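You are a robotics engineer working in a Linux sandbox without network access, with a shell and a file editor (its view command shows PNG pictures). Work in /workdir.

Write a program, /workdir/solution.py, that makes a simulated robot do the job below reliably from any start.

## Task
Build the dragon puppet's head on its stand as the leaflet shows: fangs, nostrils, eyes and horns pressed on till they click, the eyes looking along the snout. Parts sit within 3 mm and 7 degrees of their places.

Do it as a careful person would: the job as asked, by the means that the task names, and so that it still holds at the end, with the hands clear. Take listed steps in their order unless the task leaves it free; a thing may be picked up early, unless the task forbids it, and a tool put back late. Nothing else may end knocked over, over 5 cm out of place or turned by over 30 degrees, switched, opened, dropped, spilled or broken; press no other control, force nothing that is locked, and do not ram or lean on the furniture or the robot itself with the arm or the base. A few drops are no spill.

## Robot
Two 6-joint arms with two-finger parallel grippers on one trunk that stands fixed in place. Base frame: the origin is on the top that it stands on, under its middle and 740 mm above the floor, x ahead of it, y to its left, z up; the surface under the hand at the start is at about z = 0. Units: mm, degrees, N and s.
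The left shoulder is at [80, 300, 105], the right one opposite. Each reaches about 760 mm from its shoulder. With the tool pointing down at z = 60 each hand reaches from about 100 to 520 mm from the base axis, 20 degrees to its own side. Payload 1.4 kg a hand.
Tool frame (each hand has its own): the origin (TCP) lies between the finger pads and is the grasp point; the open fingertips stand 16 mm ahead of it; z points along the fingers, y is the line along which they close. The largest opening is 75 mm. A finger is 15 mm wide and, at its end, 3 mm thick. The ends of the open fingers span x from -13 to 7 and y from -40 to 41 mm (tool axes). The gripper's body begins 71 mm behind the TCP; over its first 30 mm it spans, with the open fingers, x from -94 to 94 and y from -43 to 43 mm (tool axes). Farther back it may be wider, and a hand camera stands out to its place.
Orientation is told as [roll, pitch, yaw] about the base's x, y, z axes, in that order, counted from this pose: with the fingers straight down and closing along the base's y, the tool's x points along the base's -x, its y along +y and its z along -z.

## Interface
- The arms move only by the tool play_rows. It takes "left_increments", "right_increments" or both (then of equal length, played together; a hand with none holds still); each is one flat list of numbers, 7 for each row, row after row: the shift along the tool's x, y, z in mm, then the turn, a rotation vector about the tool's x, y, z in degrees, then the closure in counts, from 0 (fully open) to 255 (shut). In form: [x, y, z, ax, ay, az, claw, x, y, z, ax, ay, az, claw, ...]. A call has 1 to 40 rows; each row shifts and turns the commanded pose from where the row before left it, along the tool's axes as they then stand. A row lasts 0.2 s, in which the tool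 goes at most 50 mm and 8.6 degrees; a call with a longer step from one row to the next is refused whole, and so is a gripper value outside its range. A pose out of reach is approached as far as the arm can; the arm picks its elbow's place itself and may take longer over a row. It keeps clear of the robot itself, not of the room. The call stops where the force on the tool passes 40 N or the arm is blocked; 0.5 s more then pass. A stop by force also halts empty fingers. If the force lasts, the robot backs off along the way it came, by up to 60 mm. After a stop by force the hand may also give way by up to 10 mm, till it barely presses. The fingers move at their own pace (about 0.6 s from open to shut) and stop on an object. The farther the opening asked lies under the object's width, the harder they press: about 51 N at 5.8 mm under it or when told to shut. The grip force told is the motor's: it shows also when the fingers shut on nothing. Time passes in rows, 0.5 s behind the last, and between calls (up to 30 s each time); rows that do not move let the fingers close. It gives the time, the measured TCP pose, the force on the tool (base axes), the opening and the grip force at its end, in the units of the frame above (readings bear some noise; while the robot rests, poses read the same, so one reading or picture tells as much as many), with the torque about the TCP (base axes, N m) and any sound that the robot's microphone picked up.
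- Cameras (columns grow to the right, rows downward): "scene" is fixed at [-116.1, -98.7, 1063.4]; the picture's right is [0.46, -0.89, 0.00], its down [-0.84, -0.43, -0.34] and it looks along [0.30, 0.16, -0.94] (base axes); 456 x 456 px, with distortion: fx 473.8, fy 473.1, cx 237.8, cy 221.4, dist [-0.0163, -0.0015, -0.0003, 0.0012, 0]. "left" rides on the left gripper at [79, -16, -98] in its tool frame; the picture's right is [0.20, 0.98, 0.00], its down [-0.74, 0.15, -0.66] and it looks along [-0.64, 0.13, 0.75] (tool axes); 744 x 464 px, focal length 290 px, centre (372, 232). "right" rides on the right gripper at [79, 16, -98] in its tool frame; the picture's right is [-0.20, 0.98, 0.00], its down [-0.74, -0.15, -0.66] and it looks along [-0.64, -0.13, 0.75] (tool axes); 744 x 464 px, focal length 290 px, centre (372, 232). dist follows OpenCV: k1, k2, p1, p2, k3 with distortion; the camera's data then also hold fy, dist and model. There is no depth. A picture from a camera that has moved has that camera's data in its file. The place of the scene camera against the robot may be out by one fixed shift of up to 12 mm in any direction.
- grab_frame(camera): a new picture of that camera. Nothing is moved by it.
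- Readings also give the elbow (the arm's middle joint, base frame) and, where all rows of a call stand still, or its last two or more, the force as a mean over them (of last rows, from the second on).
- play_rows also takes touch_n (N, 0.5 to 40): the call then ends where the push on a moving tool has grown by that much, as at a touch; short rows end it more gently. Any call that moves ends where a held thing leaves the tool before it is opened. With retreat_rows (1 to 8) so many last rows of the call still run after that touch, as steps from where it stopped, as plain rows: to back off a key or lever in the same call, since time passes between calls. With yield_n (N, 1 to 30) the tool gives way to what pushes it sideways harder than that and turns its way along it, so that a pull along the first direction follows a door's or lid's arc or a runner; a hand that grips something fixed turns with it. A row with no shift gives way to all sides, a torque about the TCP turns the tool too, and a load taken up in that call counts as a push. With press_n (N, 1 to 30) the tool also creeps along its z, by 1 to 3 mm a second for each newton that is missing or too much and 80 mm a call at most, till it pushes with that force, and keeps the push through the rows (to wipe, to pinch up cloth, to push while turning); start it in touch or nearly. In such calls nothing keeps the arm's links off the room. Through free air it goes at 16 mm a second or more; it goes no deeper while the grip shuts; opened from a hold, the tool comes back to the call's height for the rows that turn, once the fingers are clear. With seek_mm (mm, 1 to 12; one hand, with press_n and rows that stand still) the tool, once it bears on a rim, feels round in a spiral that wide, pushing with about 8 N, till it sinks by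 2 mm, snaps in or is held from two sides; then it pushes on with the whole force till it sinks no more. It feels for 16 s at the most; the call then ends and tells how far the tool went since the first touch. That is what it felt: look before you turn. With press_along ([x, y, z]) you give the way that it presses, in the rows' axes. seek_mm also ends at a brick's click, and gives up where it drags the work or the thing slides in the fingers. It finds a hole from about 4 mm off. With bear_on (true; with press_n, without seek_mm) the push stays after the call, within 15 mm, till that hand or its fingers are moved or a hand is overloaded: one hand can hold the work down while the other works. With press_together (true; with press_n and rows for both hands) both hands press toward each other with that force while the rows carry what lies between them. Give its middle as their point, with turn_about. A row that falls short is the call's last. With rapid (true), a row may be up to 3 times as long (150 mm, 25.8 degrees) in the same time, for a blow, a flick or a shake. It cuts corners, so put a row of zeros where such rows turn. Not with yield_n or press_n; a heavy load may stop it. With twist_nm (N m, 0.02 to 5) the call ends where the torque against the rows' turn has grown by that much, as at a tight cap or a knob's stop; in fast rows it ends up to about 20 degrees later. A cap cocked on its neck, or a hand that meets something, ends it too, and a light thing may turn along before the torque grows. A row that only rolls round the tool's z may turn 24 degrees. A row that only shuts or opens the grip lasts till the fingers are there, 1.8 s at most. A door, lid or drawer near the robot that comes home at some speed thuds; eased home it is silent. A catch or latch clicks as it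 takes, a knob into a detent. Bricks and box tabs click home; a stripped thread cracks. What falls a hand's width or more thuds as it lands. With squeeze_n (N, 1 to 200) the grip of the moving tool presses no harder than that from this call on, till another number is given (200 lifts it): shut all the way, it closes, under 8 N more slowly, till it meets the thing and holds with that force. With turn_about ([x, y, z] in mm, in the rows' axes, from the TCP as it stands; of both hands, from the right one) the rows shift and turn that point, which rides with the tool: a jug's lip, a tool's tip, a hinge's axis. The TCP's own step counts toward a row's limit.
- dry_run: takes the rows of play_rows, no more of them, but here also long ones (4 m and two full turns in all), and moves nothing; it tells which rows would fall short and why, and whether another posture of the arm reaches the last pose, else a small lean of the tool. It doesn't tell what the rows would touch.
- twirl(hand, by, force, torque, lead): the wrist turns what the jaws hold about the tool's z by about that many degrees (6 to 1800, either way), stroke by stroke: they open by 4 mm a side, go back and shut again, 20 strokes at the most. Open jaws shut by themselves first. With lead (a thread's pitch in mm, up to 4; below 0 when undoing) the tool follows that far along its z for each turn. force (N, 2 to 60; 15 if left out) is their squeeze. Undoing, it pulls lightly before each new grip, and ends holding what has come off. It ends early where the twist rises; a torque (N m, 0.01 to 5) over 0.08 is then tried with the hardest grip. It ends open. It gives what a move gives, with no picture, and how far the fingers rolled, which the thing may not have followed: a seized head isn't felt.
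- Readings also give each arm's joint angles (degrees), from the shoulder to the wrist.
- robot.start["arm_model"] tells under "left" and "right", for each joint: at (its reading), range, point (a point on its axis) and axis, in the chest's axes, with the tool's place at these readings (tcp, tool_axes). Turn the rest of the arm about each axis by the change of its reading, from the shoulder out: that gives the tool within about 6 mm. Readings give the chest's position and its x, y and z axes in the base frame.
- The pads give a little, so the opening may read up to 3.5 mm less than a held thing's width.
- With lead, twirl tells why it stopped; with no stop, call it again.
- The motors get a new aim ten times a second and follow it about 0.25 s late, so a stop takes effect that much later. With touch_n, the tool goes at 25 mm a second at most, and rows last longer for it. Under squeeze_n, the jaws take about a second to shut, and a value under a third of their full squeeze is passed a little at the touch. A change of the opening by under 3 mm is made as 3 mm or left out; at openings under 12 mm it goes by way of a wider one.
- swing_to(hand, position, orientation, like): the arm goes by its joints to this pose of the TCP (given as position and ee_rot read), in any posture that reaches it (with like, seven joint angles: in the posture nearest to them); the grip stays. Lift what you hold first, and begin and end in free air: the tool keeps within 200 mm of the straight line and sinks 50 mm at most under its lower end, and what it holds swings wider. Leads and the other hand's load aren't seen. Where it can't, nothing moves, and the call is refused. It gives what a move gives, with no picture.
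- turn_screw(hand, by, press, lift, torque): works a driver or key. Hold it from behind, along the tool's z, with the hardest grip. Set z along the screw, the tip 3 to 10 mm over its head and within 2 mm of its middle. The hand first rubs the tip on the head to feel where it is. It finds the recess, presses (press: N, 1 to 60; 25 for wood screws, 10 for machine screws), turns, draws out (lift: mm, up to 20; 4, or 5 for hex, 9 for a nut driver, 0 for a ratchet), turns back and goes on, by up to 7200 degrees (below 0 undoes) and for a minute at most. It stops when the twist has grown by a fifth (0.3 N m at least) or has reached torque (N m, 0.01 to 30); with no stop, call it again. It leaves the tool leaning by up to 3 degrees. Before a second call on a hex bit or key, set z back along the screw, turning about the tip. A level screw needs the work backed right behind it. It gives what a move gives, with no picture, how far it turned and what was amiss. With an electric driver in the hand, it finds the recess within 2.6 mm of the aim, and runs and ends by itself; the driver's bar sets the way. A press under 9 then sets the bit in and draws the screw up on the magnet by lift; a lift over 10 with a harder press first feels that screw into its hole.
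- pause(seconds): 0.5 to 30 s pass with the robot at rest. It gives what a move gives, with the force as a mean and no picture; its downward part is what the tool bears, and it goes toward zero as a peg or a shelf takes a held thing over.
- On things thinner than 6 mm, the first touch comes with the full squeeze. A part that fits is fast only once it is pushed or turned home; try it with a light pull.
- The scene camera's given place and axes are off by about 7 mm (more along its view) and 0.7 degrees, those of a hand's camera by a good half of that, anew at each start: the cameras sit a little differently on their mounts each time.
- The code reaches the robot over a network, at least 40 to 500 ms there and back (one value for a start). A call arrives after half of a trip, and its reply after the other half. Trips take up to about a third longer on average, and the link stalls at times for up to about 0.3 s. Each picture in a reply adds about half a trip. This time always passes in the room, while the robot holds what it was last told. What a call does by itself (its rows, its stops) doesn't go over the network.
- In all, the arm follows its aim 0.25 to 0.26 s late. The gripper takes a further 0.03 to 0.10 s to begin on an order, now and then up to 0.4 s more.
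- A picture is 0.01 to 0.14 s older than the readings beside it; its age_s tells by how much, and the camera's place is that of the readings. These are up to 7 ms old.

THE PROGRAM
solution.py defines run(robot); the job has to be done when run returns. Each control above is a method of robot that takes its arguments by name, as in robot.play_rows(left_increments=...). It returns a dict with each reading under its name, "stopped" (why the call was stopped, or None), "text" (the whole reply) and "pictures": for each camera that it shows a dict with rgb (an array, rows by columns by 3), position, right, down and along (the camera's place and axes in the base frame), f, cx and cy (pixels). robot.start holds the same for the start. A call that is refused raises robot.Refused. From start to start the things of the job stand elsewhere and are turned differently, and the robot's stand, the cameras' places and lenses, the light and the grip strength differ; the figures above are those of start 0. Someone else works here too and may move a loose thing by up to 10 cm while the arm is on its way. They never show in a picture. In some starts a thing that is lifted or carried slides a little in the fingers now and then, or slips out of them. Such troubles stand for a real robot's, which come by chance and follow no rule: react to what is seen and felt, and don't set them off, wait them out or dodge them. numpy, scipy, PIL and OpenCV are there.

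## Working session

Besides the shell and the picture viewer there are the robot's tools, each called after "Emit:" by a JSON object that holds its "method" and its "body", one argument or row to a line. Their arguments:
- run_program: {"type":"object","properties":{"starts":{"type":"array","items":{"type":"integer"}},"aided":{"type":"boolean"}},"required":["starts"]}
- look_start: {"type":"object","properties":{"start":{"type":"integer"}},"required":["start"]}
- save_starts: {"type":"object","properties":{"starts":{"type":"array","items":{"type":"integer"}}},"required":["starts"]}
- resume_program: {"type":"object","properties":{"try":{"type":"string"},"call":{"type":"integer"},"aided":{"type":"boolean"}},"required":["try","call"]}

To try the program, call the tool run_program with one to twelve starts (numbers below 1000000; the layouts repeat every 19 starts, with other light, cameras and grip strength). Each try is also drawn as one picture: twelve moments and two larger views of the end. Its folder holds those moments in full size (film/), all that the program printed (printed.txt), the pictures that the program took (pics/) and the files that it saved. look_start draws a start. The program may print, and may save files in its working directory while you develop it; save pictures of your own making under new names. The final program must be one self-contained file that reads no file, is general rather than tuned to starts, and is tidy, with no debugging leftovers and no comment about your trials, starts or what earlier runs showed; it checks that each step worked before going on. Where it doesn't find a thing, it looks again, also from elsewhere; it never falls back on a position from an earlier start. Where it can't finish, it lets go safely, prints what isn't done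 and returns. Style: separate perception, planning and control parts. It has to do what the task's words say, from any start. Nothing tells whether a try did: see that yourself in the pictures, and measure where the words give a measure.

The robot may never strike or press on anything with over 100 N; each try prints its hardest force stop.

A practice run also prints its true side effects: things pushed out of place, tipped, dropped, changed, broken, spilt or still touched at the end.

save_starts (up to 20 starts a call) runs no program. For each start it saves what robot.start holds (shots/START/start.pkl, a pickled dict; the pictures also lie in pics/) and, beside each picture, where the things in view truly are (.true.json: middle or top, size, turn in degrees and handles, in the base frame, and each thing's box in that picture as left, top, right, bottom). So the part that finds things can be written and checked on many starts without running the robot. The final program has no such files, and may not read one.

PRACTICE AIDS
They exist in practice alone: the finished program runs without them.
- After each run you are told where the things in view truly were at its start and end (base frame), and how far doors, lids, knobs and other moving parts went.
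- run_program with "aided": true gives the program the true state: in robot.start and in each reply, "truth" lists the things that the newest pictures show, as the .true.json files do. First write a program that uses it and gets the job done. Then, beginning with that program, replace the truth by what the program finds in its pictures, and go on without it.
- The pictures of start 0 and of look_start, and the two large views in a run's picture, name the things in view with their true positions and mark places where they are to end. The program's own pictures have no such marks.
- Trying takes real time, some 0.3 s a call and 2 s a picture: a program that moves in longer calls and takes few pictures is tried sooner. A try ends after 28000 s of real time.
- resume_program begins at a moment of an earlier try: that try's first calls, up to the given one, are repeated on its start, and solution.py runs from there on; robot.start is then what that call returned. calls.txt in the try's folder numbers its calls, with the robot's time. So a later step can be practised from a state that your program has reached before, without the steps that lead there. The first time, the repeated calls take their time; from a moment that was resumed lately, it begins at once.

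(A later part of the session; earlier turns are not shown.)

```bash
cd /workdir && cat src/i_job.py | head -380
```

```text
# ======================================================================
# Control: moves that go by what the cameras see
# ======================================================================

def folded(heading):
    """The joint angles of an arm that is folded up and turned outward by some degrees."""
    return np.array([-heading, -15.0, 70.0, 70.0, 90.0, 0.0])


class Hands:
    """Both arms at work in the world."""

    def __init__(self, robot):
        self.rig, self.world = Rig(robot), World(robot.start)
        self.arms = self.rig.arms

    def other(self, arm):
        return self.arms[OTHER[arm.side]]

    def space(self, arm, without=()):
        return self.world.space(arm.side, self.other(arm), without)

    def tool(self, arm):
        return self.world.tool(arm).pose()

    def look(self, arm):
        return self.world.hand_view(self.rig.picture(arm.side), arm, self.other(arm))

    def load(self, arm):
        held = self.world.held[arm.side]
        return load_balls(SHAPES[held.kind], held.in_hand()) if held else NO_LOAD

    @contextlib.contextmanager
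    def attempt(self, arm, tool):
        """Remembers a tool pose if what is tried at it goes wrong, so that another is chosen next."""
        try:
            yield
        except Trouble:
            self.world.mishaps[arm.side].append(tool)
            raise

    def travel(self, arm, goal, room=ROOMY):
        for more in (0, 8, 14):
            with contextlib.suppress(OutOfReach):
                return arm.follow(high_path(self.space(arm), arm.joints, goal, arm.opening, self.load(arm), room + more))
        raise NoWay(f"the {arm.side} arm does not get there")

    def travel_to(self, arm, tool):
        self.travel(arm, self.world.errors[arm.side].joints_for(tool))

    def glide(self, arm, corners, within=None, step=3.0):
        """Takes the tool in straight lines through some poses. In free air it can settle within so many mm."""
        corners = [self.tool(arm)] + corners
        path = self.world.tool(arm).readings_for(np.array([
            blend(a, b, share) for a, b in zip(corners, corners[1:])
            for share in np.linspace(0, 1, int(max(gap(a, b)[0], 3 * gap(a, b)[1]) / step) + 2)[1:]]))
        arm.glide(path, free=within is not None)
        if within:
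            arm.settle(path[-1], within)

    def park(self, arm, room=ROOMY):
        """Folds an arm up, turned as far outward as there is room for."""
        options = np.array([folded(heading) for heading in range(50, -1, -10)])
        if stretch(options, arm.joints).min() > 20:
            gaps = self.space(arm).clearance(options, arm.opening, self.load(arm))
            self.travel(arm, options[np.argmax(np.minimum(gaps, 24))], room)

    def disentangle(self):
        """Parks both arms, whichever can go first. One that finds no way edges into more room."""
        for arm in 2 * list(self.arms.values()):
            try:
                self.park(arm)
            except Trouble:
                with contextlib.suppress(Trouble):
                    arm.follow([arm.joints, way_out(self.space(arm), arm.joints, arm.opening, self.load(arm))])

    def tour(self, stops, room=ROOMY):
        """Takes a picture at each of the postures that can be got to, one arm after the other."""
        views = []
        for side, arm in self.arms.items():
            left = [joints for whose, joints in stops if whose == side]
            if left:
                self.park(self.other(arm), room)
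            while left:
                with contextlib.suppress(NoWay, Blocked):
                    self.travel(arm, left.pop(int(np.argmin(stretch(np.array(left), arm.joints)))), room)
                    views.append(self.look(arm))
        if not views:
            raise Trouble("no place to look from")
        return views

    def study(self, arm, body, count, views):
        """More views of a body, from where they tell most."""
        self.park(self.other(arm))
        postures = telling_views(self.space(arm), arm.opening, body, [], self.world.things(), count, views)
        return self.tour([(arm.side, joints) for joints in postures])

    def back_out(self, arm, opening, squeeze=200):
        """Opens the fingers and draws them back."""
        self.world.held[arm.side] = None
        try:
            arm.grip(opening, squeeze)
        except Blocked:
            arm.grip(opening)
        arm.friction.doubt(0.5)
        self.glide(arm, [self.tool(arm) @ pose(None, -STANDOFF * Z)])

    def let_go(self, arm, spare=np.inf):
        """Takes the strain out of an arm and opens its fingers, by spare at most. A plate tips easily, so the squeeze is eased first."""
        held = self.world.held[arm.side]
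        arm.relax(arm.joints)
        if held.kind in PLATES:
            arm.grip(0, 2)
        self.back_out(arm, min(held.grip.openings, held.grip.widths + spare), 2 if held.kind in PLATES else 200)

    def close_on(self, arm, body, start, grip, views, squeeze=200):
        """Grips a part as if its pose were start, looking again on the way there. Gives its pose in the hand."""
        world, as_if = self.world, inverse(body.pose()) @ start

        def tool_at(back):
            return shifted(body.pose() @ as_if, max(world.settling(body), -0.5) * Z) @ grip.tools @ pose(None, -back * Z)

        arm.grip(grip.openings)
        backs = STANDOFF + np.arange(0, 50, 8)
        postures = world.errors[arm.side].joints_for(np.array([tool_at(back) for back in backs]))
        room = np.minimum(self.space(arm).clearance(postures, arm.opening), 7)
        best = np.argmax(np.where(reachable(postures, 1), room, -np.inf))
        self.travel(arm, postures[best])
        try:
            for stages, within in (((backs[best], 12), 1.0), ((12, 0), 0.5), ((0,), 0.4)):
                views = views + [self.look(arm)]
                found = world.fit(views, [body])
                if not body.seat and gone(found, views[-1], body):
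                    raise Trouble(f"the {body.kind} is no longer there")
                if len(stages) > 1 or gap(self.tool(arm), tool_at(0))[0] > 0.7:
                    self.glide(arm, [tool_at(back) for back in stages], within)
            in_hand = inverse(self.tool(arm)) @ body.pose() @ as_if
            arm.grip(0, squeeze)
            if not arm.holds(grip.widths):
                raise Trouble(f"the {body.kind} is not in the grip")
        except Trouble:
            self.back_out(arm, grip.openings)
            raise
        return in_hand

    def take_hold(self, arm, body, start, grip, views):
        self.world.take(arm.side, body, Held(body.kind, self.close_on(arm, body, start, grip, views), grip))

    def set_down(self, arm, goal):
        """Puts the held part on the mat or the table."""
        world, held = self.world, self.world.held[arm.side]

        def tool_at(height):
            return shifted(goal, height * Z) @ inverse(held.in_hand())

        self.travel_to(arm, tool_at(20))
        world.fit([self.look(arm)], [])
        self.glide(arm, [tool_at(5)], 1.0)
        self.glide(arm, [tool_at(-2.5)], step=1.5)
        world.loose.append(loose_body(held.kind, fallen(held.kind, self.tool(arm) @ held.in_hand())))
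        self.let_go(arm)

    def nudge(self, body, side, tool, shift):
        """Sweeps a part along with shut fingers."""
        arm, on_part = self.arms[side], inverse(body.pose()) @ tool
        self.park(self.other(arm))
        arm.grip(0)
        self.travel_to(arm, shifted(tool, STANDOFF * Z))
        body.frame = Frame(body.pose(), Unknown([0.01] * 3 + [2.0] * 3))
        try:
            for height in (8, 0):
                self.world.fit([self.look(arm)], [body])
                self.glide(arm, [shifted(body.pose() @ on_part, height * Z)], 0.6)
            self.glide(arm, [shifted(body.pose() @ on_part, shift)], step=1.5)
            body.frame = loose_body(body.kind, shifted(body.pose(), 0.9 * shift)).frame
        finally:
            self.glide(arm, [shifted(self.tool(arm), STANDOFF * Z)])

    def observe(self, helper, part, anchors, views, onward):
        """Takes the free hand's camera to where it tells most about the part in the other hand.

        That hand has to stay free to go on to the tool pose onward.
        """
        world, arm, space = self.world, self.other(helper), self.space(helper)
        later = ToolFrame(world.errors[arm.side], world.errors[arm.side].joints_for(onward), 0.0)
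        space = Space(space.errors, space.bodies + arm_bodies(later, arm.opening))
        around = world.things() + arm_bodies(world.tool(arm), arm.opening) + [part]
        for joints in telling_views(space, helper.opening, part, anchors, around, 4, views, 28):
            with contextlib.suppress(NoWay):
                self.travel(helper, joints)
                if arm.may_go(later.joints):
                    return
        if not arm.may_go(later.joints):
            raise OutOfReach(f"the {arm.side} arm cannot go on")

    def hand_over(self, arm, goal, grip):
        """Holds a part out for the other hand, which takes it in the given grip."""
        world, taker = self.world, self.other(arm)
        self.travel_to(arm, goal @ inverse(world.held[arm.side].in_hand()))
        views = [self.look(arm)]
        part = views[0].loads[0]
        self.observe(taker, part, [], views, self.tool(arm))
        views.append(self.look(taker))
        world.find_load(arm.side, views, [])
        self.take_hold(taker, part, part.pose(), grip, views)
        self.let_go(arm)

    @contextlib.contextmanager
    def pushing(self, arm, point, way, to_go=0.0):
        """Gives a function that sets how hard the arm pushes at a point along a way, and tells how far that has gone.

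        Afterwards the arm is at ease, about to_go farther along the way than it was. It does not go back by much
        more than the push has strained it, as it would pull on a part that has slid in the fingers.
        """
        start = self.tool(arm)
        on_tool, at_ease = apply(inverse(start), point), self.world.tool(arm).readings_for(shifted(start, to_go * way)[None])[0]

        def push(force):
            arm.push(arm.joints, pushing_aims(self.world.tool(arm).chain(), apply(self.tool(arm), on_tool), force * way))
            return (apply(self.tool(arm), on_tool) - point) @ way

        try:
            yield push
        finally:
            arm.relax(arm.joints)
            arm.relax(arm.joints + (at_ease - arm.joints) / max(1, *arm.short_of(at_ease) / [2.0, 0.8]))

    @contextlib.contextmanager
    def bearing_on(self, arm, base, spots, way, force):
        """Pushes on one of some spots of a base with shut fingers. Spots and way are told in its axes."""
        way = base.pose()[:3, :3] @ way
        tool, spot = plan_poke(self.space(arm), apply(base.pose(), spots), way, force)
        with self.attempt(arm, tool):
            tool, spot = inverse(base.pose()) @ tool, apply(inverse(base.pose()), spot)
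            arm.grip(0)
            self.travel_to(arm, shifted(base.pose() @ tool, -STANDOFF * way))
            self.world.fit([self.look(arm)], [base])
            try:
                self.glide(arm, [shifted(base.pose() @ tool, -4 * way)], 1.0)
                self.glide(arm, [shifted(base.pose() @ tool, 2 * way)], step=2)
                with self.pushing(arm, apply(base.pose(), spot), way) as push:
                    push(force)
                    yield
            finally:
                self.glide(arm, [shifted(self.tool(arm), -STANDOFF * way)])


class Fitting:
    """The putting of a held part into its seat. Its goal is one of the poses in which it is at home there."""

    def __init__(self, hands, arm, seat, goal):
        self.hands, self.world, self.arm, self.seat = hands, hands.world, arm, seat
        self.helper, self.base, self.held = hands.other(arm), hands.world.base(seat), hands.world.held[arm.side]
        self.symmetry, self.views = inverse(goal) @ self.place(), []

    def place(self):
        return self.world.seat_pose(self.seat)

    def tool_at(self, height, aside=0 * Z):
        return self.place() @ pose(None, height * Z + aside) @ inverse(self.held.in_hand() @ self.symmetry)

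    def offset(self):
        """The part's pose as told from its seat."""
        return inverse(self.place()) @ self.hands.tool(self.arm) @ self.held.in_hand() @ self.symmetry

    def height(self):
        return self.offset()[2, 3]

    def clicked(self):
        return self.hands.rig.clicked

    def engaged(self):
        """Whether the part is so far in that it stays when it is let go."""
        return self.clicked() or -3.5 < self.height() < min(self.seat.depth - 1.5, 8) and norm(self.offset()[:2, 3]) < 3.5

    def look(self, *arms):
        views = [self.hands.look(arm) for arm in arms]
        for view in views:
            view.focus = self.world.focus_on(self.seat)
        return views

    def approach(self):
        """Brings the part over its seat, and the other hand's camera to where it sees both."""
        hands, world = self.hands, self.world
        hands.travel_to(self.arm, self.tool_at(self.seat.depth + APPROACH))
        self.views = self.look(self.arm)
        world.fit(self.views, [self.base], WIDE_SEARCH, loads=False)
        for _ in range(3):
            hands.observe(self.helper, self.views[0].loads[0], [self.base], self.views, self.tool_at(-5))
            self.views += self.look(self.helper)
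            if world.find_load(self.arm.side, self.views, [self.base])[-1] > 0.12:
                return

    def align(self):
        """Brings the part just over its seat, watched by both hands' cameras."""
        if self.height() < self.seat.depth + HOVER:
            self.withdraw()
        for _ in range(4):
            self.hands.glide(self.arm, [self.tool_at(self.seat.depth + HOVER)], 0.45)
            self.world.fit(self.views + self.look(self.arm, self.helper), [self.base], (4, 2.5, 2))
            if norm(self.offset()[:2, 3]) < 0.7 and norm(turn_vector(self.offset())) < 1.2:
                break

    def has_room(self):
        """Whether the hand can go down with the part, as that now lies in it."""
        joints = self.world.errors[self.arm.side].joints_for(self.tool_at(2.0))
        return reachable(joints, -1) and self.hands.space(self.arm).clearance(joints, self.arm.opening)[0] > -1.5

    def wiggle(self, height):
        """Rubs the part round about on what it has caught on."""
        turns = np.linspace(0, 4, 33)
        spiral = level(np.c_[np.cos(2 * math.pi * turns), np.sin(2 * math.pi * turns)] * (1 + 0.8 * turns[:, None]), 0.0)
        self.hands.glide(self.arm, [self.tool_at(height, aside) for aside in [*spiral, 0 * Z]])

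    def lower(self):
        """Lowers the part into its seat as far as it goes with a light push."""
        caught_at = np.inf
        while True:
            before = min(self.height(), self.seat.depth)
            aim = before - 6 if before > 7.5 else -2
            self.hands.glide(self.arm, [self.tool_at(aim)], step=2)
            if self.height() > max(before - 2, 3.2):
                if self.height() > caught_at - 2:
                    return
                caught_at = self.height()
                self.wiggle(caught_at - 5)
            elif aim == -2:
                return

    def withdraw(self):
        self.hands.glide(self.arm, [self.tool_at(self.seat.depth + APPROACH, self.offset()[:3, 3] * [1, 1, 0])])

    def measure(self):
        """Looks how far the part has got, and searches for it between the fingers if it does not show well."""
        self.views = self.look(self.arm, self.helper)
        found = self.world.fit(self.views, [self.base], (4, 2.5, 2))
        if not self.engaged() or agreement([o for o in found if o.body in o.view.loads]) < 0.15:
            self.world.find_load(self.arm.side, self.views, [self.base])

    def insert(self):
        """Gets the part onto its pegs or into its hole, looking after each try how far it has got."""
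        try:
            for _ in range(3):
                if self.height() > self.seat.depth - 1.5 or norm(self.offset()[:2, 3]) > 3.5:
                    self.align()
                if not self.has_room():
                    raise Trouble(f"there is no room for the hand with the {self.seat.kind}")
                self.lower()
                self.measure()
                if self.engaged():
                    return
            raise Trouble(f"the {self.seat.kind} does not go in")
        except Trouble:
            self.withdraw()
            raise

    def work_in(self):
        """Gets a pin's tip into the last of its holes. A hard push from the side would shift the stand."""
        for _ in range(3):
            if self.height() > 1.2:
                self.wiggle(self.height() - 5)
                self.measure()

    def turn_true(self):
        """Spins an eye on its peg till it looks along the snout, or sets a plate upright in its slot."""
        for _ in range(3):
            if abs(turn_vector(self.offset())[0 if self.seat.kind in PLATES else 2]) > 1.5:
                self.hands.glide(self.arm, [self.tool_at(self.height())], step=2)

    def press(self):
        """Presses the part home, harder and harder, while the other hand keeps the head from tipping or keeps away.

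        A part that twice bears the hardest push without a sound was home before.
        """
        hands, clicks, spots = self.hands, self.seat.clicks, self.world.holding_spots(self.seat)
        with contextlib.ExitStack() as stack:
            if clicks and len(spots):
                stack.enter_context(hands.bearing_on(self.helper, self.base, spots, -Z, HOLD_DOWN))
```

```bash
cd /workdir && cat src/i_job.py | tail -n +381
```

```text
            else:
                with contextlib.suppress(NoWay):
                    hands.park(self.helper)
            point, to_go = apply(hands.tool(self.arm) @ self.held.in_hand(), self.held.pivot), max(self.height(), 0)
            push = stack.enter_context(hands.pushing(self.arm, point, -self.place()[:3, 2], min(to_go, 4.0)))
            for force in (7, 12, 17, 22, 27, 31, 34) if clicks else (5, 8) if len(spots) else (6, 10, 14, 18):
                sunk = push(force) - to_go
                if self.clicked() or sunk > (3 + 0.7 * force if clicks else 0.25 * force):
                    return
            self.world.silent_presses += 1
            hands.rig.clicked = clicks and self.world.silent_presses > 1 and to_go < 3


# ======================================================================
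# The job
# ======================================================================

class Builder(Hands):
    """Puts the head together, step by step."""

    def sweep(self, cells, distances, times, most, obstacles=()):
        """Views that show each of the cells several times."""
        for arm in self.arms.values():
            self.park(arm, 22)
        spaces = {side: self.space(arm) for side, arm in self.arms.items()}
        return self.tour(covering_views(spaces, cells.reshape(-1, 3), distances, times, most, 26, obstacles), 22)

    def comb(self, cells, distances, times, most):
        """Looks for the missing parts among the cells that a function gives for a spacing."""
        world = self.world
        world.search(self.sweep(world.open_cells(cells(25)), distances, times, most, world.things()), cells(4))

    def survey(self):
        world = self.world
        try:
            world.place_mat([world.scene_view(self.rig.robot.start["pictures"]["scene"])])
        except Trouble:
            for arm in self.arms.values():
                self.travel(arm, folded(0))
            world.place_mat([world.scene_view(self.rig.picture("scene")), *map(self.look, self.arms.values())])
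        world.take_in(self.sweep(world.cells(-250, 190, -540, 541, 35), (230, 330), 4, 22))
        if world.missing():
            self.comb(world.on_table, (190, 300), 3, 24)

    def seek(self, kind):
        """Looks for a kind where a part was last seen or lost, and then on the head, the table and the stand's foot."""
        world = self.world
        while world.trails and not world.lying(kind):
            self.comb(functools.partial(world.round_about, world.trails.pop()), (170, 260), 4, 7)
        for distances in ((190, 300), (160, 240), (220, 330)):
            if world.built and not world.lying(kind):
                self.comb(functools.partial(world.over_stand, 200.0), (140, 220), 4, 6)
            if not world.lying(kind):
                self.comb(world.on_table, distances, 3, 28)
            if world.built and not world.lying(kind):
                self.comb(functools.partial(world.over_stand, 24.0), (140, 220), 4, 6)
            if not world.lying(kind):
                world.mirages.clear()
        if not world.lying(kind):
            raise NotFound(f"no {kind} is in sight")

    def inspect(self, arm, body):
        """Looks at a loose part from near by. Gives the part as found anew, and the views."""
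        views = []
        for count, least in ((3, 0.16), (2, 0.23), (2, 0.3)):
            views += self.study(arm, body, count, views)
            body = self.world.review(body, views, least)
            if body.sure and body.merit > 0.33:
                break
        return body, views

    def fetch(self, seat):
        """Picks up a part for a seat."""
        world = self.world
        self.seek(seat.kind)
        cost, side, body = min(((*CarryPlanner(world, seat, body).outlook(), body) for body in world.lying(seat.kind)),
                               key=lambda option: option[0])
        body, views = self.inspect(self.arms[side], body)
        if body.kind != seat.kind:
            return
        planner = CarryPlanner(world, seat, body)
        try:
            carry = planner.plan()
        except NoGrip:
            return self.nudge(body, *planner.plan_nudge())
        arm = self.arms[carry.side]
        body.frame = loose_body(body.kind, body.pose(), 5.0, 3.0).frame
        self.park(self.other(arm))
        with self.attempt(arm, carry.start @ carry.grip.tools):
            self.take_hold(arm, body, carry.start, carry.grip, views)
        world.held[arm.side].carry = carry
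        self.glide(arm, [shifted(self.tool(arm), 22 * Z)])
        arm.friction.doubt(0.5)

    def deliver(self, arm, seat):
        """Takes the held part to its seat, or to where it can be gripped better."""
        world, held = self.world, self.world.held[arm.side]
        before = held.in_hand()
        world.find_load(arm.side, [self.look(arm)], [])
        if not held.carry or (np.array(gap(before, held.in_hand())) > 4).any():
            meant, held.carry = held.carry, CarryPlanner(world, seat, side=arm.side).plan()
            if meant and meant.to != held.carry.to:
                world.mishaps[arm.side].append(meant.goal @ meant.grip.tools)
        carry, held.carry, held.tries = held.carry, None, held.tries + 1
        self.park(self.other(arm))
        with self.attempt(arm, carry.goal @ inverse(held.in_hand())):
            if carry.to == "ground":
                return self.set_down(arm, carry.goal)
            if carry.to == "hand":
                return self.hand_over(arm, carry.goal, carry.onward)
            fitting, self.rig.clicked = Fitting(self, arm, seat, carry.goal), False
            fitting.approach()
            fitting.insert()
        self.finish(fitting, leverage(world.tool(arm).chain(), fitting.place()) < 0.55)

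    def regrip(self, body):
        """Takes hold of a part that sits on its seat, to set it right and press it home."""
        world, seat, self.rig.clicked = self.world, body.seat, body.home
        if body.kind == "eye" and not body.home:
            self.check_gaze(body, [])
        carry = CarryPlanner(world, seat, body).plan_press()
        arm = self.arms[carry.side]
        body.frame = loose_body(body.kind, carry.start, 1.0, 1.5).frame
        self.park(self.other(arm))
        try:
            with self.attempt(arm, carry.start @ carry.grip.tools):
                self.take_hold(arm, body, carry.start, carry.grip, [])
        except Trouble:
            self.verify(arm, body)
            raise
        self.finish(Fitting(self, arm, seat, carry.goal), True)

    def finish(self, fitting, suited):
        """Presses a part home if it needs that and the grip is suited, lets go of it and looks how it sits."""
        world, seat, arm = self.world, fitting.seat, fitting.arm
        try:
            if fitting.height() > 8:
                fitting.lower()
            if seat.kind in ("eye",) + PLATES and fitting.engaged():
                fitting.turn_true()
            if seat.kind == "pin":
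                fitting.work_in()
            elif suited and fitting.engaged() and (not fitting.clicked() if seat.clicks else fitting.height() > 1.8):
                world.mishaps[arm.side].append(self.tool(arm))
                fitting.press()
        except OutOfReach:
            self.park(fitting.helper)
        finally:
            body = world.set_on(seat)
            try:
                self.let_go(arm, 8.0 if seat.clicks else np.inf)
            finally:
                body.home = fitting.clicked()
        if not world.check(body, [self.look(arm), self.look(fitting.helper)]) and not body.home:
            self.verify(arm, body)

    def nearer_arm(self, body):
        return min(self.arms.values(), key=lambda arm: norm(arm_base(arm.side) - body.centre()))

    def check_gaze(self, eye, views):
        """Finds which way an eye on the head looks, with more views till its iris shows."""
        for arm in [self.nearer_arm(eye), self.other(self.nearer_arm(eye))] * 2:
            if views and self.world.find_gaze(eye, views):
                return
            views = views + self.study(arm, eye, 2, views)

    def verify(self, arm, body):
        """Looks closely at a part on the head. If it is not there, it is wanted again."""
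        views = []
        for _ in range(2):
            body.frame = self.world.seated(body.seat, 1.0, 1.0)
            views += self.study(arm, body, 2, views)
            if self.world.check(body, views):
                return
        self.world.forget(body)

    def relocate(self):
        """Finds the stand anew if the head has shown off its place."""
        if self.world.head_astray():
            self.world.refit_stand(self.sweep(self.world.over_stand(60.0, 25), (190, 280), 3, 6))

    def advance(self, seat):
        """Does the next thing that a seat needs."""
        self.notice_losses()
        holders = [arm for arm in self.arms.values() if self.world.held[arm.side]]
        if holders:
            return self.deliver(holders[0], seat)
        self.relocate()
        if self.world.on_seat(seat):
            self.regrip(self.world.on_seat(seat))
        else:
            self.fetch(seat)

    def notice_losses(self):
        for side, arm in self.arms.items():
            held = self.world.held[side]
            if held and not arm.holds(held.grip.widths):
                self.world.lose(side, self.tool(arm)[:3, 3])
                arm.grip(held.grip.openings)

    def comes_off(self, step, *arguments):
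        """Runs a step and tells whether it came off. Arms that have jammed each other are sorted out."""
        try:
            step(*arguments)
        except NotFound:
            raise
        except Trouble as trouble:
            print(f"Trying anew: {trouble}.")
            if isinstance(trouble, (NoWay, OutOfReach)):
                self.disentangle()
            return False
        return True

    def mount(self, seat):
        self.world.mishaps.clear()
        self.world.silent_presses = 0
        for _ in range(24):
            self.comes_off(self.advance, seat)
            if self.world.done(seat):
                return
        raise Trouble(f"the {seat.kind} is not in place")

    def straighten(self, skull):
        """Pinches the snout lightly where it ought to be, which swings the skull into line with the jaw."""
        goal = self.world.seat_pose(skull.seat)
        side, grip = plan_pinch(self.world, skull, goal)
        arm = self.arms[side]
        self.park(self.other(arm))
        with self.attempt(arm, goal @ grip.tools):
            self.close_on(arm, skull, goal, grip, [], 6)
            self.back_out(arm, grip.openings, 6)
        self.world.mishaps[side].append(goal @ grip.tools)

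    def view_head(self):
        return self.sweep(np.array([body.centre() for body in self.world.built]), (150, 230), 3, 6)

    def review_head(self):
        """Looks at the head from all round, and closely at parts that may have left their places."""
        world, views = self.world, self.view_head()
        skull = next(body for body in world.built if body.kind == "skull")
        for allowed in (1.7, 1.9, 2.1):
            if abs(world.find_swing(skull, views)) < allowed:
                break
            self.comes_off(self.straighten, skull)
            views = self.view_head()
        for body in world.doubtful(views):
            if not (world.check(body, views) and body.home):
                self.verify(self.nearer_arm(body), body)
        for eye in [body for body in world.built if body.kind == "eye"]:
            self.check_gaze(eye, views)

    def leave(self):
        """Puts down what the hands still hold and takes them clear of the work."""
        for arm in self.arms.values():
            held = self.world.held[arm.side]
            for _ in range(3):
                with contextlib.suppress(Trouble):
                    self.notice_losses()
                    if self.world.held[arm.side]:
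                        seat = next(seat for seat in SEATS if seat.kind == held.kind)
                        self.set_down(arm, CarryPlanner(self.world, seat, side=arm.side).plan_release().goal)
                    self.park(arm)
                    break
        self.disentangle()

    def undone(self):
        return [seat for seat in SEATS if not self.world.done(seat)]

    def build(self):
        self.survey()
        for _ in range(4):
            for seat in self.undone():
                self.mount(seat)
            if self.comes_off(self.review_head) and not self.undone():
                return


def run(robot):
    builder = Builder(robot)
    try:
        builder.build()
    except Trouble as trouble:
        print(f"Giving up: {trouble}.")
    builder.leave()
    undone = ", ".join(seat.kind for seat in builder.undone())
    print(f"Not done: {undone}." if undone else "The head is built.")
```

```bash
cd /workdir && cat src/e_world.py
```

```text
# ======================================================================
# Perception: what is known of the workplace
# ======================================================================

def camera_pose(picture):
    u, _, v = np.linalg.svd(np.stack([picture["right"], picture["down"], picture["along"]], 1))
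    return pose(u @ v, picture["position"])


def read_pose(reply, side):
    rotation = Rotation.from_euler("xyz", reply[side + "_ee_rot"], degrees=True).as_matrix()
    return pose(rotation @ TOOL_DOWN, reply[side + "_position"])


def read_joints(reply, side):
    """The angles of the six joints that move, refined by the tool's pose, which is read more finely."""
    joints, read = np.delete(reply[side + "_joint angles"], 2), read_pose(reply, side)
    tool, points, axes = forward(side, joints)
    rates = np.hstack([np.radians(np.cross(axes, tool[:3, 3] - points)), axes])
    miss = np.r_[(read - tool)[:3, 3], turn_vector(read[:3, :3] @ tool[:3, :3].T)]
    return joints + np.linalg.solve(rates @ rates.T + np.eye(6), rates @ miss)


def fixed(kind, shape, frame):
    return Body(kind, shape, Frame(frame))


def hand_bodies(tool, opening):
    return ([Body("finger", FINGERS[s], Frame(pose(None, s * opening / 2 * Y), parent=tool)) for s in (1, -1)]
            + [Body("arm", PALM, Frame(np.eye(4), parent=tool))])


def link_bodies(tool):
    points = tool.chain()[1]
    return [fixed("arm", shape, pose(turn_onto(Z, end - start), start))
            for shape, start, end in zip(LINKS, points[1:4], points[2:5])]


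def arm_bodies(tool, opening):
    camera = Body("arm", CAMERA_BOX[tool.errors.side], Frame(np.eye(4), parent=tool))
    return hand_bodies(tool, opening) + link_bodies(tool) + [camera]


def middle_tint(paint):
    return np.mean(PAINTS[paint][:2], 0)


def gains_against(cast):
    gains = np.exp([-cast[0], 0, -cast[1]]).astype(np.float32)
    return gains / gains.mean()


def blueness(view, points):
    """How much bluer than red a view shows points. It is 0 where it does not show them or is too dark to tell."""
    pixels, depth = view.project(points)
    tints = tint(view.colours(pixels))
    return (tints[..., 1] - tints[..., 0]) * (tints[..., 2] > 3.3) * view.frames(pixels, depth)


def find_mat(views):
    """The mat's pose from pictures that together show most of it. It is the bluest thing, whatever the exposure."""
    def matlike(points):
        shares = np.max([blueness(view, points) / felt for view, felt in zip(views, felts)], 0)
        warmth = np.min([blueness(view, points) for view in views], 0)
        return np.clip(4 * shares - 1.2, 0, 1) - 0.5 * (warmth < -0.35) - 0.05

    cell = 4.0
    flat = grid(np.arange(0, 760, cell), np.arange(-800, 800, cell), [MAT_TOP])[:, :, 0]
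    felts = [max(np.percentile(blueness(view, flat), 95), 0.1) for view in views]
    blue = cv2.morphologyEx((matlike(flat) > 0.5).astype(np.uint8), cv2.MORPH_OPEN, np.ones((9, 9)))
    if blue.sum() * cell ** 2 < 1.2 * MAT_HALF.prod():
        raise Trouble("the mat is not in sight")
    middle, best = flat[blue > 0].mean(0), []
    for yaw in range(-30, 31, 2):
        points = middle + (flat - [380, 0, MAT_TOP]) @ turn(yaw * Z).T
        fit = cv2.blur(matlike(points), tuple(int(2 * half / cell) for half in MAT_HALF[::-1]))
        best.append((fit.max(), yaw, points[np.unravel_index(fit.argmax(), fit.shape)]))
    _, yaw, centre = max(best, key=lambda option: option[0])
    mat = Body("mat", SHAPES["mat"], Frame(pose(turn(yaw * Z), centre), Unknown([0.01, 0.01, 3, 20, 20, 0.01])))
    for view in views:
        view.bodies = [mat]
    adjust(views, [mat], [mat.frame.error], (8, 5, 3))
    mat.frame = Frame(mat.pose(), Unknown([0.001, 0.001, 0.6, 8, 8, 0.001]))
    return mat


def seat_camera(views, errors):
    """Finds how a camera sits on its mount from where it shows the hand's own fingers."""
    fingers, options = [finger for view in views for finger in view.hand[:2]], []
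    for shift in grid([-6, 0, 6], [-6, 0, 6], [-9, 0, 9]).reshape(-1, 3):
        errors.seating.value = np.r_[0, 0, 0, errors.mount[:3, :3] @ shift]
        options.append((agreement(adjust(views, fingers, [errors.seating], (12, 6, 3))), errors.seating.value))
    errors.seating.value = max(options, key=lambda option: option[0])[1]


WIDE_SEARCH = (14, 9, 6, 4, 2.5)

# How a part may have swung (degrees) and slid (mm) between the fingers.
SLIDES = np.array([(0, swing, 0, x, 0, z) for swing in (0, -11, 11) for x in (0, -5, 5) for z in (0, -5, 5)], float)


class Held:
    """A part between the fingers. They centre it and set it square, but leave it free to lie anywhere on the pads."""

    def __init__(self, kind, in_hand, grip):
        meant = inverse(grip.tools)
        pivot = grip.tools[:3, 3] + grip.tools[:3, :3] @ [0, 0, 9.0]
        if kind in SPUN and abs(grip.tools[2, 1]) < 0.5:
            square = turn_onto(in_hand[:3, 2], in_hand[:3, 2] * [1, 0, 1])
        else:
            square = np.eye(3) if kind == "eye" else turn_onto(in_hand[:3, :3] @ grip.tools[:3, 1], Y)
        frame = turned_about(in_hand, square, apply(in_hand, pivot))
        if kind in TURNED:
            pivot = (EYE_MIDDLE if kind == "eye" else pivot * Z)
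        self.nominal = shifted(frame, (apply(meant, pivot) - apply(frame, pivot)) * Y)
        self.kind, self.grip, self.pivot, self.carry, self.tries = kind, grip, pivot, None, 0
        lean, swing = {"eye": (1.5, 1.5), "fang": (0.8, 0.7), "nostril": (0.8, 0.7)}.get(kind, (0.8, 3.0))
        self.error = Unknown([lean, swing, lean, 1.5, 0.3, 1.5])

    def body(self, tool):
        return Body(self.kind, SHAPES[self.kind], Frame(self.nominal, self.error, self.pivot, tool))

    def in_hand(self):
        return Frame(self.nominal, self.error, self.pivot).local()


class World:
    """The things on the table and the arms' errors, as far as the pictures have told."""

    def __init__(self, start):
        self.errors = {side: ArmErrors(side, inverse(read_pose(start, side)) @ camera_pose(start["pictures"][side]))
                       for side in SIDES}
        self.gains = {camera: np.ones(3, np.float32) for camera in SIDES + ("scene",)}
        self.furniture = [fixed("table", SHAPES["table"], np.eye(4)), fixed("arm", MAST, np.eye(4))]
        self.pedestals = {side: Body("arm", PEDESTAL, Frame(pose(None, arm_base(side) * [1, 1, 0]), parent=errors.ground))
                          for side, errors in self.errors.items()}
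        self.mat = self.stand = None
        self.landmarks, self.walls, self.blocks, self.unexplored, self.loose, self.built = [], [], [], [], [], []
        self.held, self.tools, self.trails, self.mirages = {side: None for side in SIDES}, {}, [], []
        self.mishaps, self.releases, self.silent_presses = collections.defaultdict(list), collections.Counter(), 0

    def things(self):
        return self.furniture + self.landmarks + self.loose + self.built

    def ground(self, points):
        """The height of the flat top that things at these points would lie on. Low points pass under the head."""
        height = np.zeros(points.shape[:-1])
        for body in self.landmarks + self.built:
            for hull in body.shape.hulls[:FLAT_TOPS.get(body.kind, 0)]:
                top = (body.pose()[2, 3] if body.seat else MAT_TOP) + hull.points[:, 2].max()
                over = (np.abs(apply(inverse(body.pose()), points) - hull.centre) < hull.half)[..., :2].all(-1)
                height[over & (top > height) & (top < np.maximum(points[..., 2], 14) + 12)] = top
        return height

    def stands_on_mat(self, body):
        return body.pose()[2, 2] > 0.995 and self.ground(apply(body.pose(), 0.8 * body.shape.points)).min() > 0

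    def settling(self, body):
        """How far up a body has to go to lie on the ground, unless it stands on or in something."""
        depth = -afloat(body, self.ground)
        return depth if abs(depth) < 5 and body.shape.radius < 40 and not body.seat else 0.0

    def tool(self, arm):
        """The frame of an arm's tool. It stays the same while the arm rests, and keeps its errors over short moves."""
        last = self.tools.get(arm.side)
        if last is None or np.abs(last.joints - arm.joints).max() > 0.06:
            kept = math.exp(-stretch(last.joints, arm.joints) / 150) if last else 0.0
            self.tools[arm.side] = ToolFrame(self.errors[arm.side], arm.joints, arm.headings,
                                             kept and kept * last.play.value, 0.13 - 0.07 * kept)
        return self.tools[arm.side]

    def space(self, side, other=None, without=()):
        """What an arm has to keep clear of, the other arm too if that is given."""
        bodies = self.things() + self.walls + self.blocks + self.unexplored + [self.pedestals[OTHER[side]]]
        if other is not None:
            bodies += self.arm_and_load(other)
        return Space(self.errors[side], [body for body in bodies if body not in without], self.mishaps[side])

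    def arm_and_load(self, arm):
        return arm_bodies(self.tool(arm), arm.opening) + self.loads(arm.side, self.tool(arm))

    def loads(self, side, tool):
        return [self.held[side].body(tool)] if self.held[side] else []

    def base(self, seat):
        return next(body for body in self.landmarks + self.built if body.kind == seat.base)

    def seat_pose(self, seat):
        return self.base(seat).pose() @ seat.pose

    def lying(self, kind):
        return [body for body in self.loose if body.kind == kind]

    def on_seat(self, seat):
        return next((body for body in self.built if body.seat is seat), None)

    def done(self, seat):
        body = self.on_seat(seat)
        return bool(body and body.home and abs(body.spin) < 4.5)

    def bases(self):
        return [body for body in self.built if body.kind in BASES]

    def head_astray(self):
        errors = [body.frame.error for body in self.bases() if body.home]
        return any(np.abs(error.value - error.expected).max() > 2.8 for error in errors)

    def refit_stand(self, views):
        """Finds anew where the stand is, with the head on it."""
        self.stand.frame.error.hold([0.01, 0.01, 5, 10, 10, 0.01])
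        for body in self.bases():
            body.frame.error.value = body.frame.error.expected = np.zeros(6)
        adjust(views, [self.stand] + self.bases(), [self.stand.frame.error] + [view.tool.play for view in views], WIDE_SEARCH)
        self.fit(views, self.bases())
        for body in self.bases():
            body.frame.error.expected = body.frame.error.value

    def holding_spots(self, seat):
        """Where the seat's base has to be held down while a part is pressed on, if that would tip it."""
        beyond = apply(inverse(self.stand.pose()), self.seat_pose(seat)[:3, 3])[0]
        return HOLDS[seat.base, np.sign(beyond)] if abs(beyond) > 66 and seat.kind != "pin" else []

    def take(self, side, body, held):
        self.loose, self.built = ([other for other in bodies if other is not body] for bodies in (self.loose, self.built))
        self.held[side] = held

    def lose(self, side, place):
        self.held[side] = None
        self.trails.append(place)

    def focus_on(self, seat):
        return None if seat.kind in BASES else self.seat_pose(seat)[:3, 3]

    def set_on(self, seat):
        self.built.append(Body(seat.kind, SHAPES[seat.kind], self.seated(seat, 1.0, 1.0)))
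        self.built[-1].seat = seat
        self.releases[seat.kind] += 1
        return self.built[-1]

    def seated(self, seat, turns, shift):
        """The frame of a part that is about on its seat. A plate can do little but rise in its slot or lean from it."""
        spreads, pivot = np.repeat([turns, shift], 3), SHAPES[seat.kind].centre
        if seat.kind in PLATES:
            spreads, pivot = spreads * [1.5, 1.5, 0.5, 0.25, 0.25, 1], 4 * Z
        return Frame(seat.pose, Unknown(spreads), pivot, self.base(seat).frame)

    def forget(self, body):
        self.built.remove(body)
        self.trails.append(self.seat_pose(body.seat)[:3, 3])

    def check(self, body, views):
        """Looks how a part sits on its seat, and tells whether it shows there. Where it has to click, the sound decides."""
        seat, base = body.seat, self.base(body.seat)
        body.frame = self.seated(seat, 2.0, 2.0)
        for view in views:
            view.focus = self.focus_on(seat)
        self.fit(views, [base])
        rises = np.arange(0, seat.depth + 3, 4.0)[:, None]
        best_start(views, [body], body.frame.error, rises * np.r_[0, 0, 0, seat.pose[:3, 2]])
        merit = agreement([outline for outline in self.fit(views, [body, base], (3, 2)) if outline.body is body])
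        astray = norm(apply(body.frame.local(), body.shape.points) - apply(seat.pose, body.shape.points)).max()
        print("CHECK", seat.kind, round(merit, 2), body.frame.error.value.round(1), round(astray, 1), base.frame.error.value.round(1))
        body.rise = max(seat.pose[:3, 2] @ body.frame.error.value[3:], 0.0)
        if not seat.clicks:
            # A plate that keeps tipping over within the play of its slot is left so.
            play = 2.8 if seat.kind in PLATES and self.releases[seat.kind] > 2 else 0.0
            body.home = merit > 0.2 and astray < 2.8 + 0.012 * body.shape.radius + play and body.rise < 2
        if body.home:
            body.frame = self.seated(seat, 1.0, 1.0)
        return merit > (0.08 if body.home else 0.2)

    def find_swing(self, skull, views):
        """Finds by how much (mm) the end of the snout lies aside, as the skull can swing a little on its tenon."""
        error = skull.frame.error
        error.value = error.expected = np.zeros(6)
        error.hold([1, 1, 2, 2, 2, 1])
        self.fit(views, self.bases(), (6, 4, 2.5, 2, 2))
        error.expected = error.value
        error.hold([0.5] * 6)
        return apply(inverse(skull.seat.pose) @ skull.frame.local(), np.array([105.0, 0, 28]))[1]

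    def find_gaze(self, eye, views):
        """Finds by how much an eye is spun on its peg, and tells whether the views show that."""
        base, before = self.base(eye.seat), eye.frame
        self.fit(views, [eye, base])
        spun = inverse(base.pose()) @ turn_gaze(views, eye).pose()
        eye.frame = Frame(spun, Unknown([1, 1, 10, 1, 1, 1]), eye.shape.centre, base.frame)
        sure = iris_points(self.fit(views, [eye], (4, 2.5, 2))) > 24
        if sure:
            eye.spin = turn_vector(inverse(eye.seat.pose) @ eye.frame.local())[2]
        else:
            eye.frame = before
        return sure

    def doubtful(self, views):
        """The parts on the head that do not show well at their places."""
        self.fit(views, self.bases())
        small = [body for body in self.built if body.kind not in BASES + ("tongue",)]
        found = [outline for view in views for outline in outlines(view, small, 2.5)]
        merits = [agreement([outline for outline in found if outline.body is body]) for body in small]
        print("FINAL", *[f"{body.kind}{merit * 100:.0f}" for body, merit in zip(small, merits)])
        return [body for body, merit in zip(small, merits) if merit < 0.12 or body.kind == "pin" or body.kind in PLATES and merit < 0.3]

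    def review(self, body, views, least):
        """Recognises a loose part anew in near views, as whichever of its look-alikes suits them best."""
        self.loose.remove(body)
        place = np.r_[body.centre()[:2], self.ground(body.centre()[None])]
        witnesses = self.witnesses(views, place[2])
        same = loose_body(body.kind, body.pose(), 8.0, 4.0)
        options = [rate(views, turn_gaze(views, same) if body.kind == "eye" else same, self.ground, (12, 8, 5, 3, 2))]
        if options[0].merit < 0.65:
            options += [recognise(witnesses, kind, place, self.ground, 8 + 0.4 * body.shape.radius)
                        for kind in next(kinds for kinds in LOOK_ALIKES if body.kind in kinds)]
        print("REVIEW", *[f"{o.kind}{o.merit * 100:.0f}/{o.pose()[2, 2]:.1f}{'' if o.sure else '?'}" for o in options if o])
        best = max(filter(None, options), key=lambda option: option.merit + 0.03 * (option is options[0]))
        if best.merit < least:
            self.trails.append(place)
            self.mirages.append(place)
            raise Trouble(f"the {body.kind} is not where it was")
        if not self.missing()[best.kind] and self.lying(best.kind):
            mistaken = min(self.lying(best.kind), key=lambda other: other.merit)
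            self.loose.remove(mistaken)
            self.trails.append(mistaken.centre())
        self.loose.append(best)
        witnesses.add(best)
        self.fit(views, [best], (3, 2))
        return best

    def free_spots(self, kind, without, count):
        """Spots on the mat or before it with room round them for a kind, at an easy reach for one arm or both."""
        size = 0.6 * SHAPES[kind].radius
        spots = np.vstack([self.on_mat(15, size + 22).reshape(-1, 3),
                           self.cells(-215, -MAT_HALF[0] - size - 22, -400, 400, 15).reshape(-1, 3) * [1, 1, 0]])
        others = [body for body in self.things() + self.blocks if body is not without and body.kind not in ("table", "mat")]
        room = Space(None, others).distances(spots + 6 * Z, 200.0) - size
        strain = np.array([np.abs(norm((spots - arm_base(side))[:, :2]) - 330) for side in SIDES])
        weights = np.array([np.exp(np.minimum(room, 65) / 12 - (each / 90) ** 2 - 1.5 * (spots[:, 2] == 0)) * (room > 12) + 1e-30
                            for each in (*strain, strain.max(0))])
        return RANDOM.choice(spots, count, p=(weights / weights.sum(1, keepdims=True)).mean(0))

    def image(self, camera, picture):
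        return cv2.GaussianBlur(picture["rgb"].astype(np.float32), (0, 0), 0.6) * self.gains[camera]

    def scene_view(self, picture):
        lens = np.array([[picture["f"], 0, picture["cx"]], [0, picture["f"], picture["cy"]], [0, 0, 1]])
        image = cv2.undistort(self.image("scene", picture), lens, np.asarray(picture.get("dist", np.zeros(5))))
        return View(image, picture["f"], lens[:2, 2] - 0.5, Frame(camera_pose(picture)))

    def hand_view(self, picture, arm, other):
        errors, tool, far = self.errors[arm.side], self.tool(arm), self.tool(other)
        view = View(self.image(arm.side, picture), picture["f"], (picture["cx"] - 0.5, picture["cy"] - 0.5),
                    Frame(errors.mount, errors.seating, parent=tool), tool=tool)
        view.hand, view.plays = hand_bodies(tool, arm.opening), [tool.play, far.play]
        view.loads = self.loads(arm.side, tool) + self.loads(other.side, far)
        far_arm = arm_bodies(far, other.opening)
        view.holding = far_arm[:2] if self.held[other.side] else []
        view.robot = view.hand + link_bodies(tool)[:2] + far_arm + list(self.pedestals.values()) + view.loads
        view.bodies = self.things() + view.robot
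        return view

    def fit(self, views, bodies, widths=(6, 4, 2.5, 2), loads=True):
        """Fits the bodies, the hands and what they hold to the views, and gives the outlines."""
        bodies = list(dict.fromkeys(bodies + [load for view in views for load in view.loads if loads]))
        unknowns = [body.frame.error for body in bodies] + [play for view in views for play in view.plays]
        return adjust(views, bodies + [finger for view in views for finger in view.holding], unknowns, widths)

    def find_load(self, side, views, anchors):
        """Fits the anchors and a held part that may have slid. Tells how well the part agrees with each view."""
        self.fit(views, anchors, WIDE_SEARCH, loads=False)
        best_start(views, [load for view in views for load in view.loads], self.held[side].error, SLIDES)
        found = self.fit(views, anchors, (4, 2.5, 2))
        return [agreement([o for o in found if o.view is view and o.body in view.loads]) for view in views]

    def cells(self, x0, x1, y0, y1, spacing):
        """A level grid over a part of the table, told from the mat's middle."""
        return apply(self.mat.pose(), grid(np.arange(x0, x1, spacing), np.arange(y0, y1, spacing), [0.0])[:, :, 0])

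    def on_mat(self, spacing, border=0.0):
        x, y = MAT_HALF - border
        return self.cells(-x, x, -y, y, spacing)

    def on_table(self, spacing):
        return self.cells(TABLE_BEYOND[0], MAT_HALF[0] + 110, TABLE_BEYOND[2] + 20, TABLE_BEYOND[3] - 20, spacing) * [1, 1, 0]

    def round_about(self, place, spacing):
        span = np.arange(-135, 136, spacing)
        return grid(span + place[0], span + place[1], [0.0])[:, :, 0]

    def over_stand(self, height, spacing):
        cells = grid(np.arange(-135, 135, spacing), np.arange(-40, 41, spacing), [height])[:, :, 0]
        return apply(self.stand.pose(), cells)

    def open_cells(self, cells):
        """Points just over the ground at those of the cells that are free of known things."""
        points = level(cells.reshape(-1, 3)[:, :2], self.ground(cells.reshape(-1, 3)) + 8)
        return points[Space(None, self.things() + self.walls + list(self.pedestals.values())).distances(points) > 4]

    def witnesses(self, views, height=0.0):
        """Witnesses for what lies on the ground at about a height."""
        for view in views:
            view.bodies = self.things() + view.robot
        raised = [body for body in self.things() if body.kind in ("stand",) + BASES and body not in self.loose]
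        below = raised[-1:] if height > 60 else raised[:1] if height > 22.5 else []
        return Witnesses(views, below + [body for body in self.things() if body.kind in ("table", "mat", "rack")])

    def place_mat(self, views):
        """Finds the mat. Till the hands' cameras have seen more, all round it counts as taken."""
        self.mat = find_mat(views)
        self.landmarks = [self.mat]
        x0, x1, y0, y1 = TABLE_BEYOND
        walls = [block(x1, x1 + 200, y0, y1, -50, 1200), block(x0, x1, y1, y1 + 200, -50, 1200),
                 block(x0, x1, y0 - 200, y0, -50, 1200)]
        self.walls = [Body("wall", Shape([Hull(points) for points in walls]), self.mat.frame)]
        board = pose(turn(25 * Y), [MAT_HALF[0] + 10, 0, -MAT_TOP])
        self.unexplored = [fixed("unknown", Shape([Hull(block(x0 + 70, x1, y0, y1, 0, 90))]), self.mat.pose()),
                           fixed("unknown", Shape([Hull(block(0, 200, y0, y1, 0, 600))]), self.mat.pose() @ board)]

    def balance(self, views):
        """Takes out each camera's colour cast, going by the mat and the table."""
        for side in SIDES:
            witnesses = self.witnesses([view for view in views if view.tool.errors.side == side])
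            bare = self.cells(-270, -180, -400, 400, 15) * [1, 1, 0]
            casts = [np.median(np.vstack([tints for _, tints, _ in witnesses.tints(cells.reshape(-1, 3))]), 0)[:2]
                     - middle_tint(paint) for cells, paint in ((self.on_mat(15, 35), "blue"), (bare, "wood"))]
            gains = gains_against(np.mean(casts, 0))
            self.gains[side] = self.gains[side] * gains
            for view in witnesses.views:
                view.image *= gains

    def calibrate(self, views, bodies, widths):
        """Fits the arms' errors and the bodies' places together."""
        fingers = [body for view in views for body in view.hand[:2]]
        unknowns = [unknown for errors in self.errors.values() for unknown in errors.unknowns]
        unknowns += [body.frame.error for body in bodies] + [view.tool.play for view in views]
        return adjust(views, bodies + fingers, unknowns, widths, most=160)

    def calibrate_on_mat(self, views):
        """Finds the arms' errors from where their cameras show the mat. An arm that does not agree is begun anew."""
        arms = self.errors.values()
        coarse = [unknown for errors in arms for unknown in (errors.offsets, errors.footing)] + [self.mat.frame.error]
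        for least in np.linspace(0.55, 0.3, 8):
            adjust(views, [self.mat], coarse, (45, 30, 20, 12, 8, 5), most=120)
            found = [outline for outline in self.calibrate(views, [self.mat], (4, 2.5)) if outline.body is self.mat]
            astray = [errors for errors in arms if agreement([o for o in found if o.view.tool.errors is errors]) < least]
            if not astray:
                return
            for unknown in [view.tool.play for view in views] + [u for e in astray for u in e.unknowns if u is not e.seating]:
                unknown.value = unknown.expected
            for errors in astray:
                errors.offsets.value = RANDOM.normal(size=6) * [0.5, 0.5, 0.5, 3, 2, 4]
        raise Trouble("the hands' pictures do not agree with the mat")

    def missing(self):
        """How many parts of each kind are not accounted for."""
        known = self.loose + self.built + [grip for grip in self.held.values() if grip]
        return COUNTS - collections.Counter(part.kind for part in known)

    def search(self, views, cells):
        """Looks among the cells for the parts that are not accounted for. Where a near look found nothing, it asks more."""
        def plausible(body):
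            return body.merit > 0.5 or all(norm((body.centre() - place)[:2]) > 14 for place in self.mirages)

        witnesses, missing = self.witnesses(views, cells[0, 0, 2]), self.missing()
        for kinds in LOOK_ALIKES:
            self.loose += discover(witnesses, {kind: missing[kind] for kind in kinds}, cells, self.ground, plausible)

    def take_in(self, views):
        """Learns the arms' errors and what stands on the table from views all over it."""
        self.balance(views)
        for errors in self.errors.values():
            seat_camera([view for view in views if view.tool.errors is errors][::2], errors)
        self.calibrate_on_mat(views)
        self.furniture[1].frame.nominal = pose(None, np.mean([errors.footing.value[3:] for errors in self.errors.values()], 0))
        for view in views:
            view.tool.play.hold([0.02] * 6)
        self.landmarks, self.loose = [self.mat], []
        leaflet = find_leaflet(self.witnesses(views).views, self.mat.pose())
        self.landmarks += [leaflet] if leaflet else []
        for kind in ("stand", "rack"):
            self.landmarks += discover(self.witnesses(views), {kind: 1}, self.on_mat(8) * [1, 1, 0], self.ground, self.stands_on_mat)
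        self.stand = next((body for body in self.landmarks if body.kind == "stand"), None)
        if self.stand is None:
            raise Trouble("the stand is not in sight")
        if self.stand.pose()[1, 0] < 0:
            self.stand.frame = loose_body("stand", self.stand.pose() @ pose(turn(180 * Z))).frame
        self.search(views, self.on_table(5))
        self.loose = [body for body in self.loose if body.merit > 0.5]
        self.calibrate(views, [self.mat, self.stand] + self.loose, (3, 2))
        self.search(views, self.on_table(5))
        self.blocks = wooden_blocks(Witnesses(views, self.furniture[:1] + [self.mat]), self.on_mat(3, 5))
        self.unexplored = [] if leaflet else self.unexplored[1:]
```

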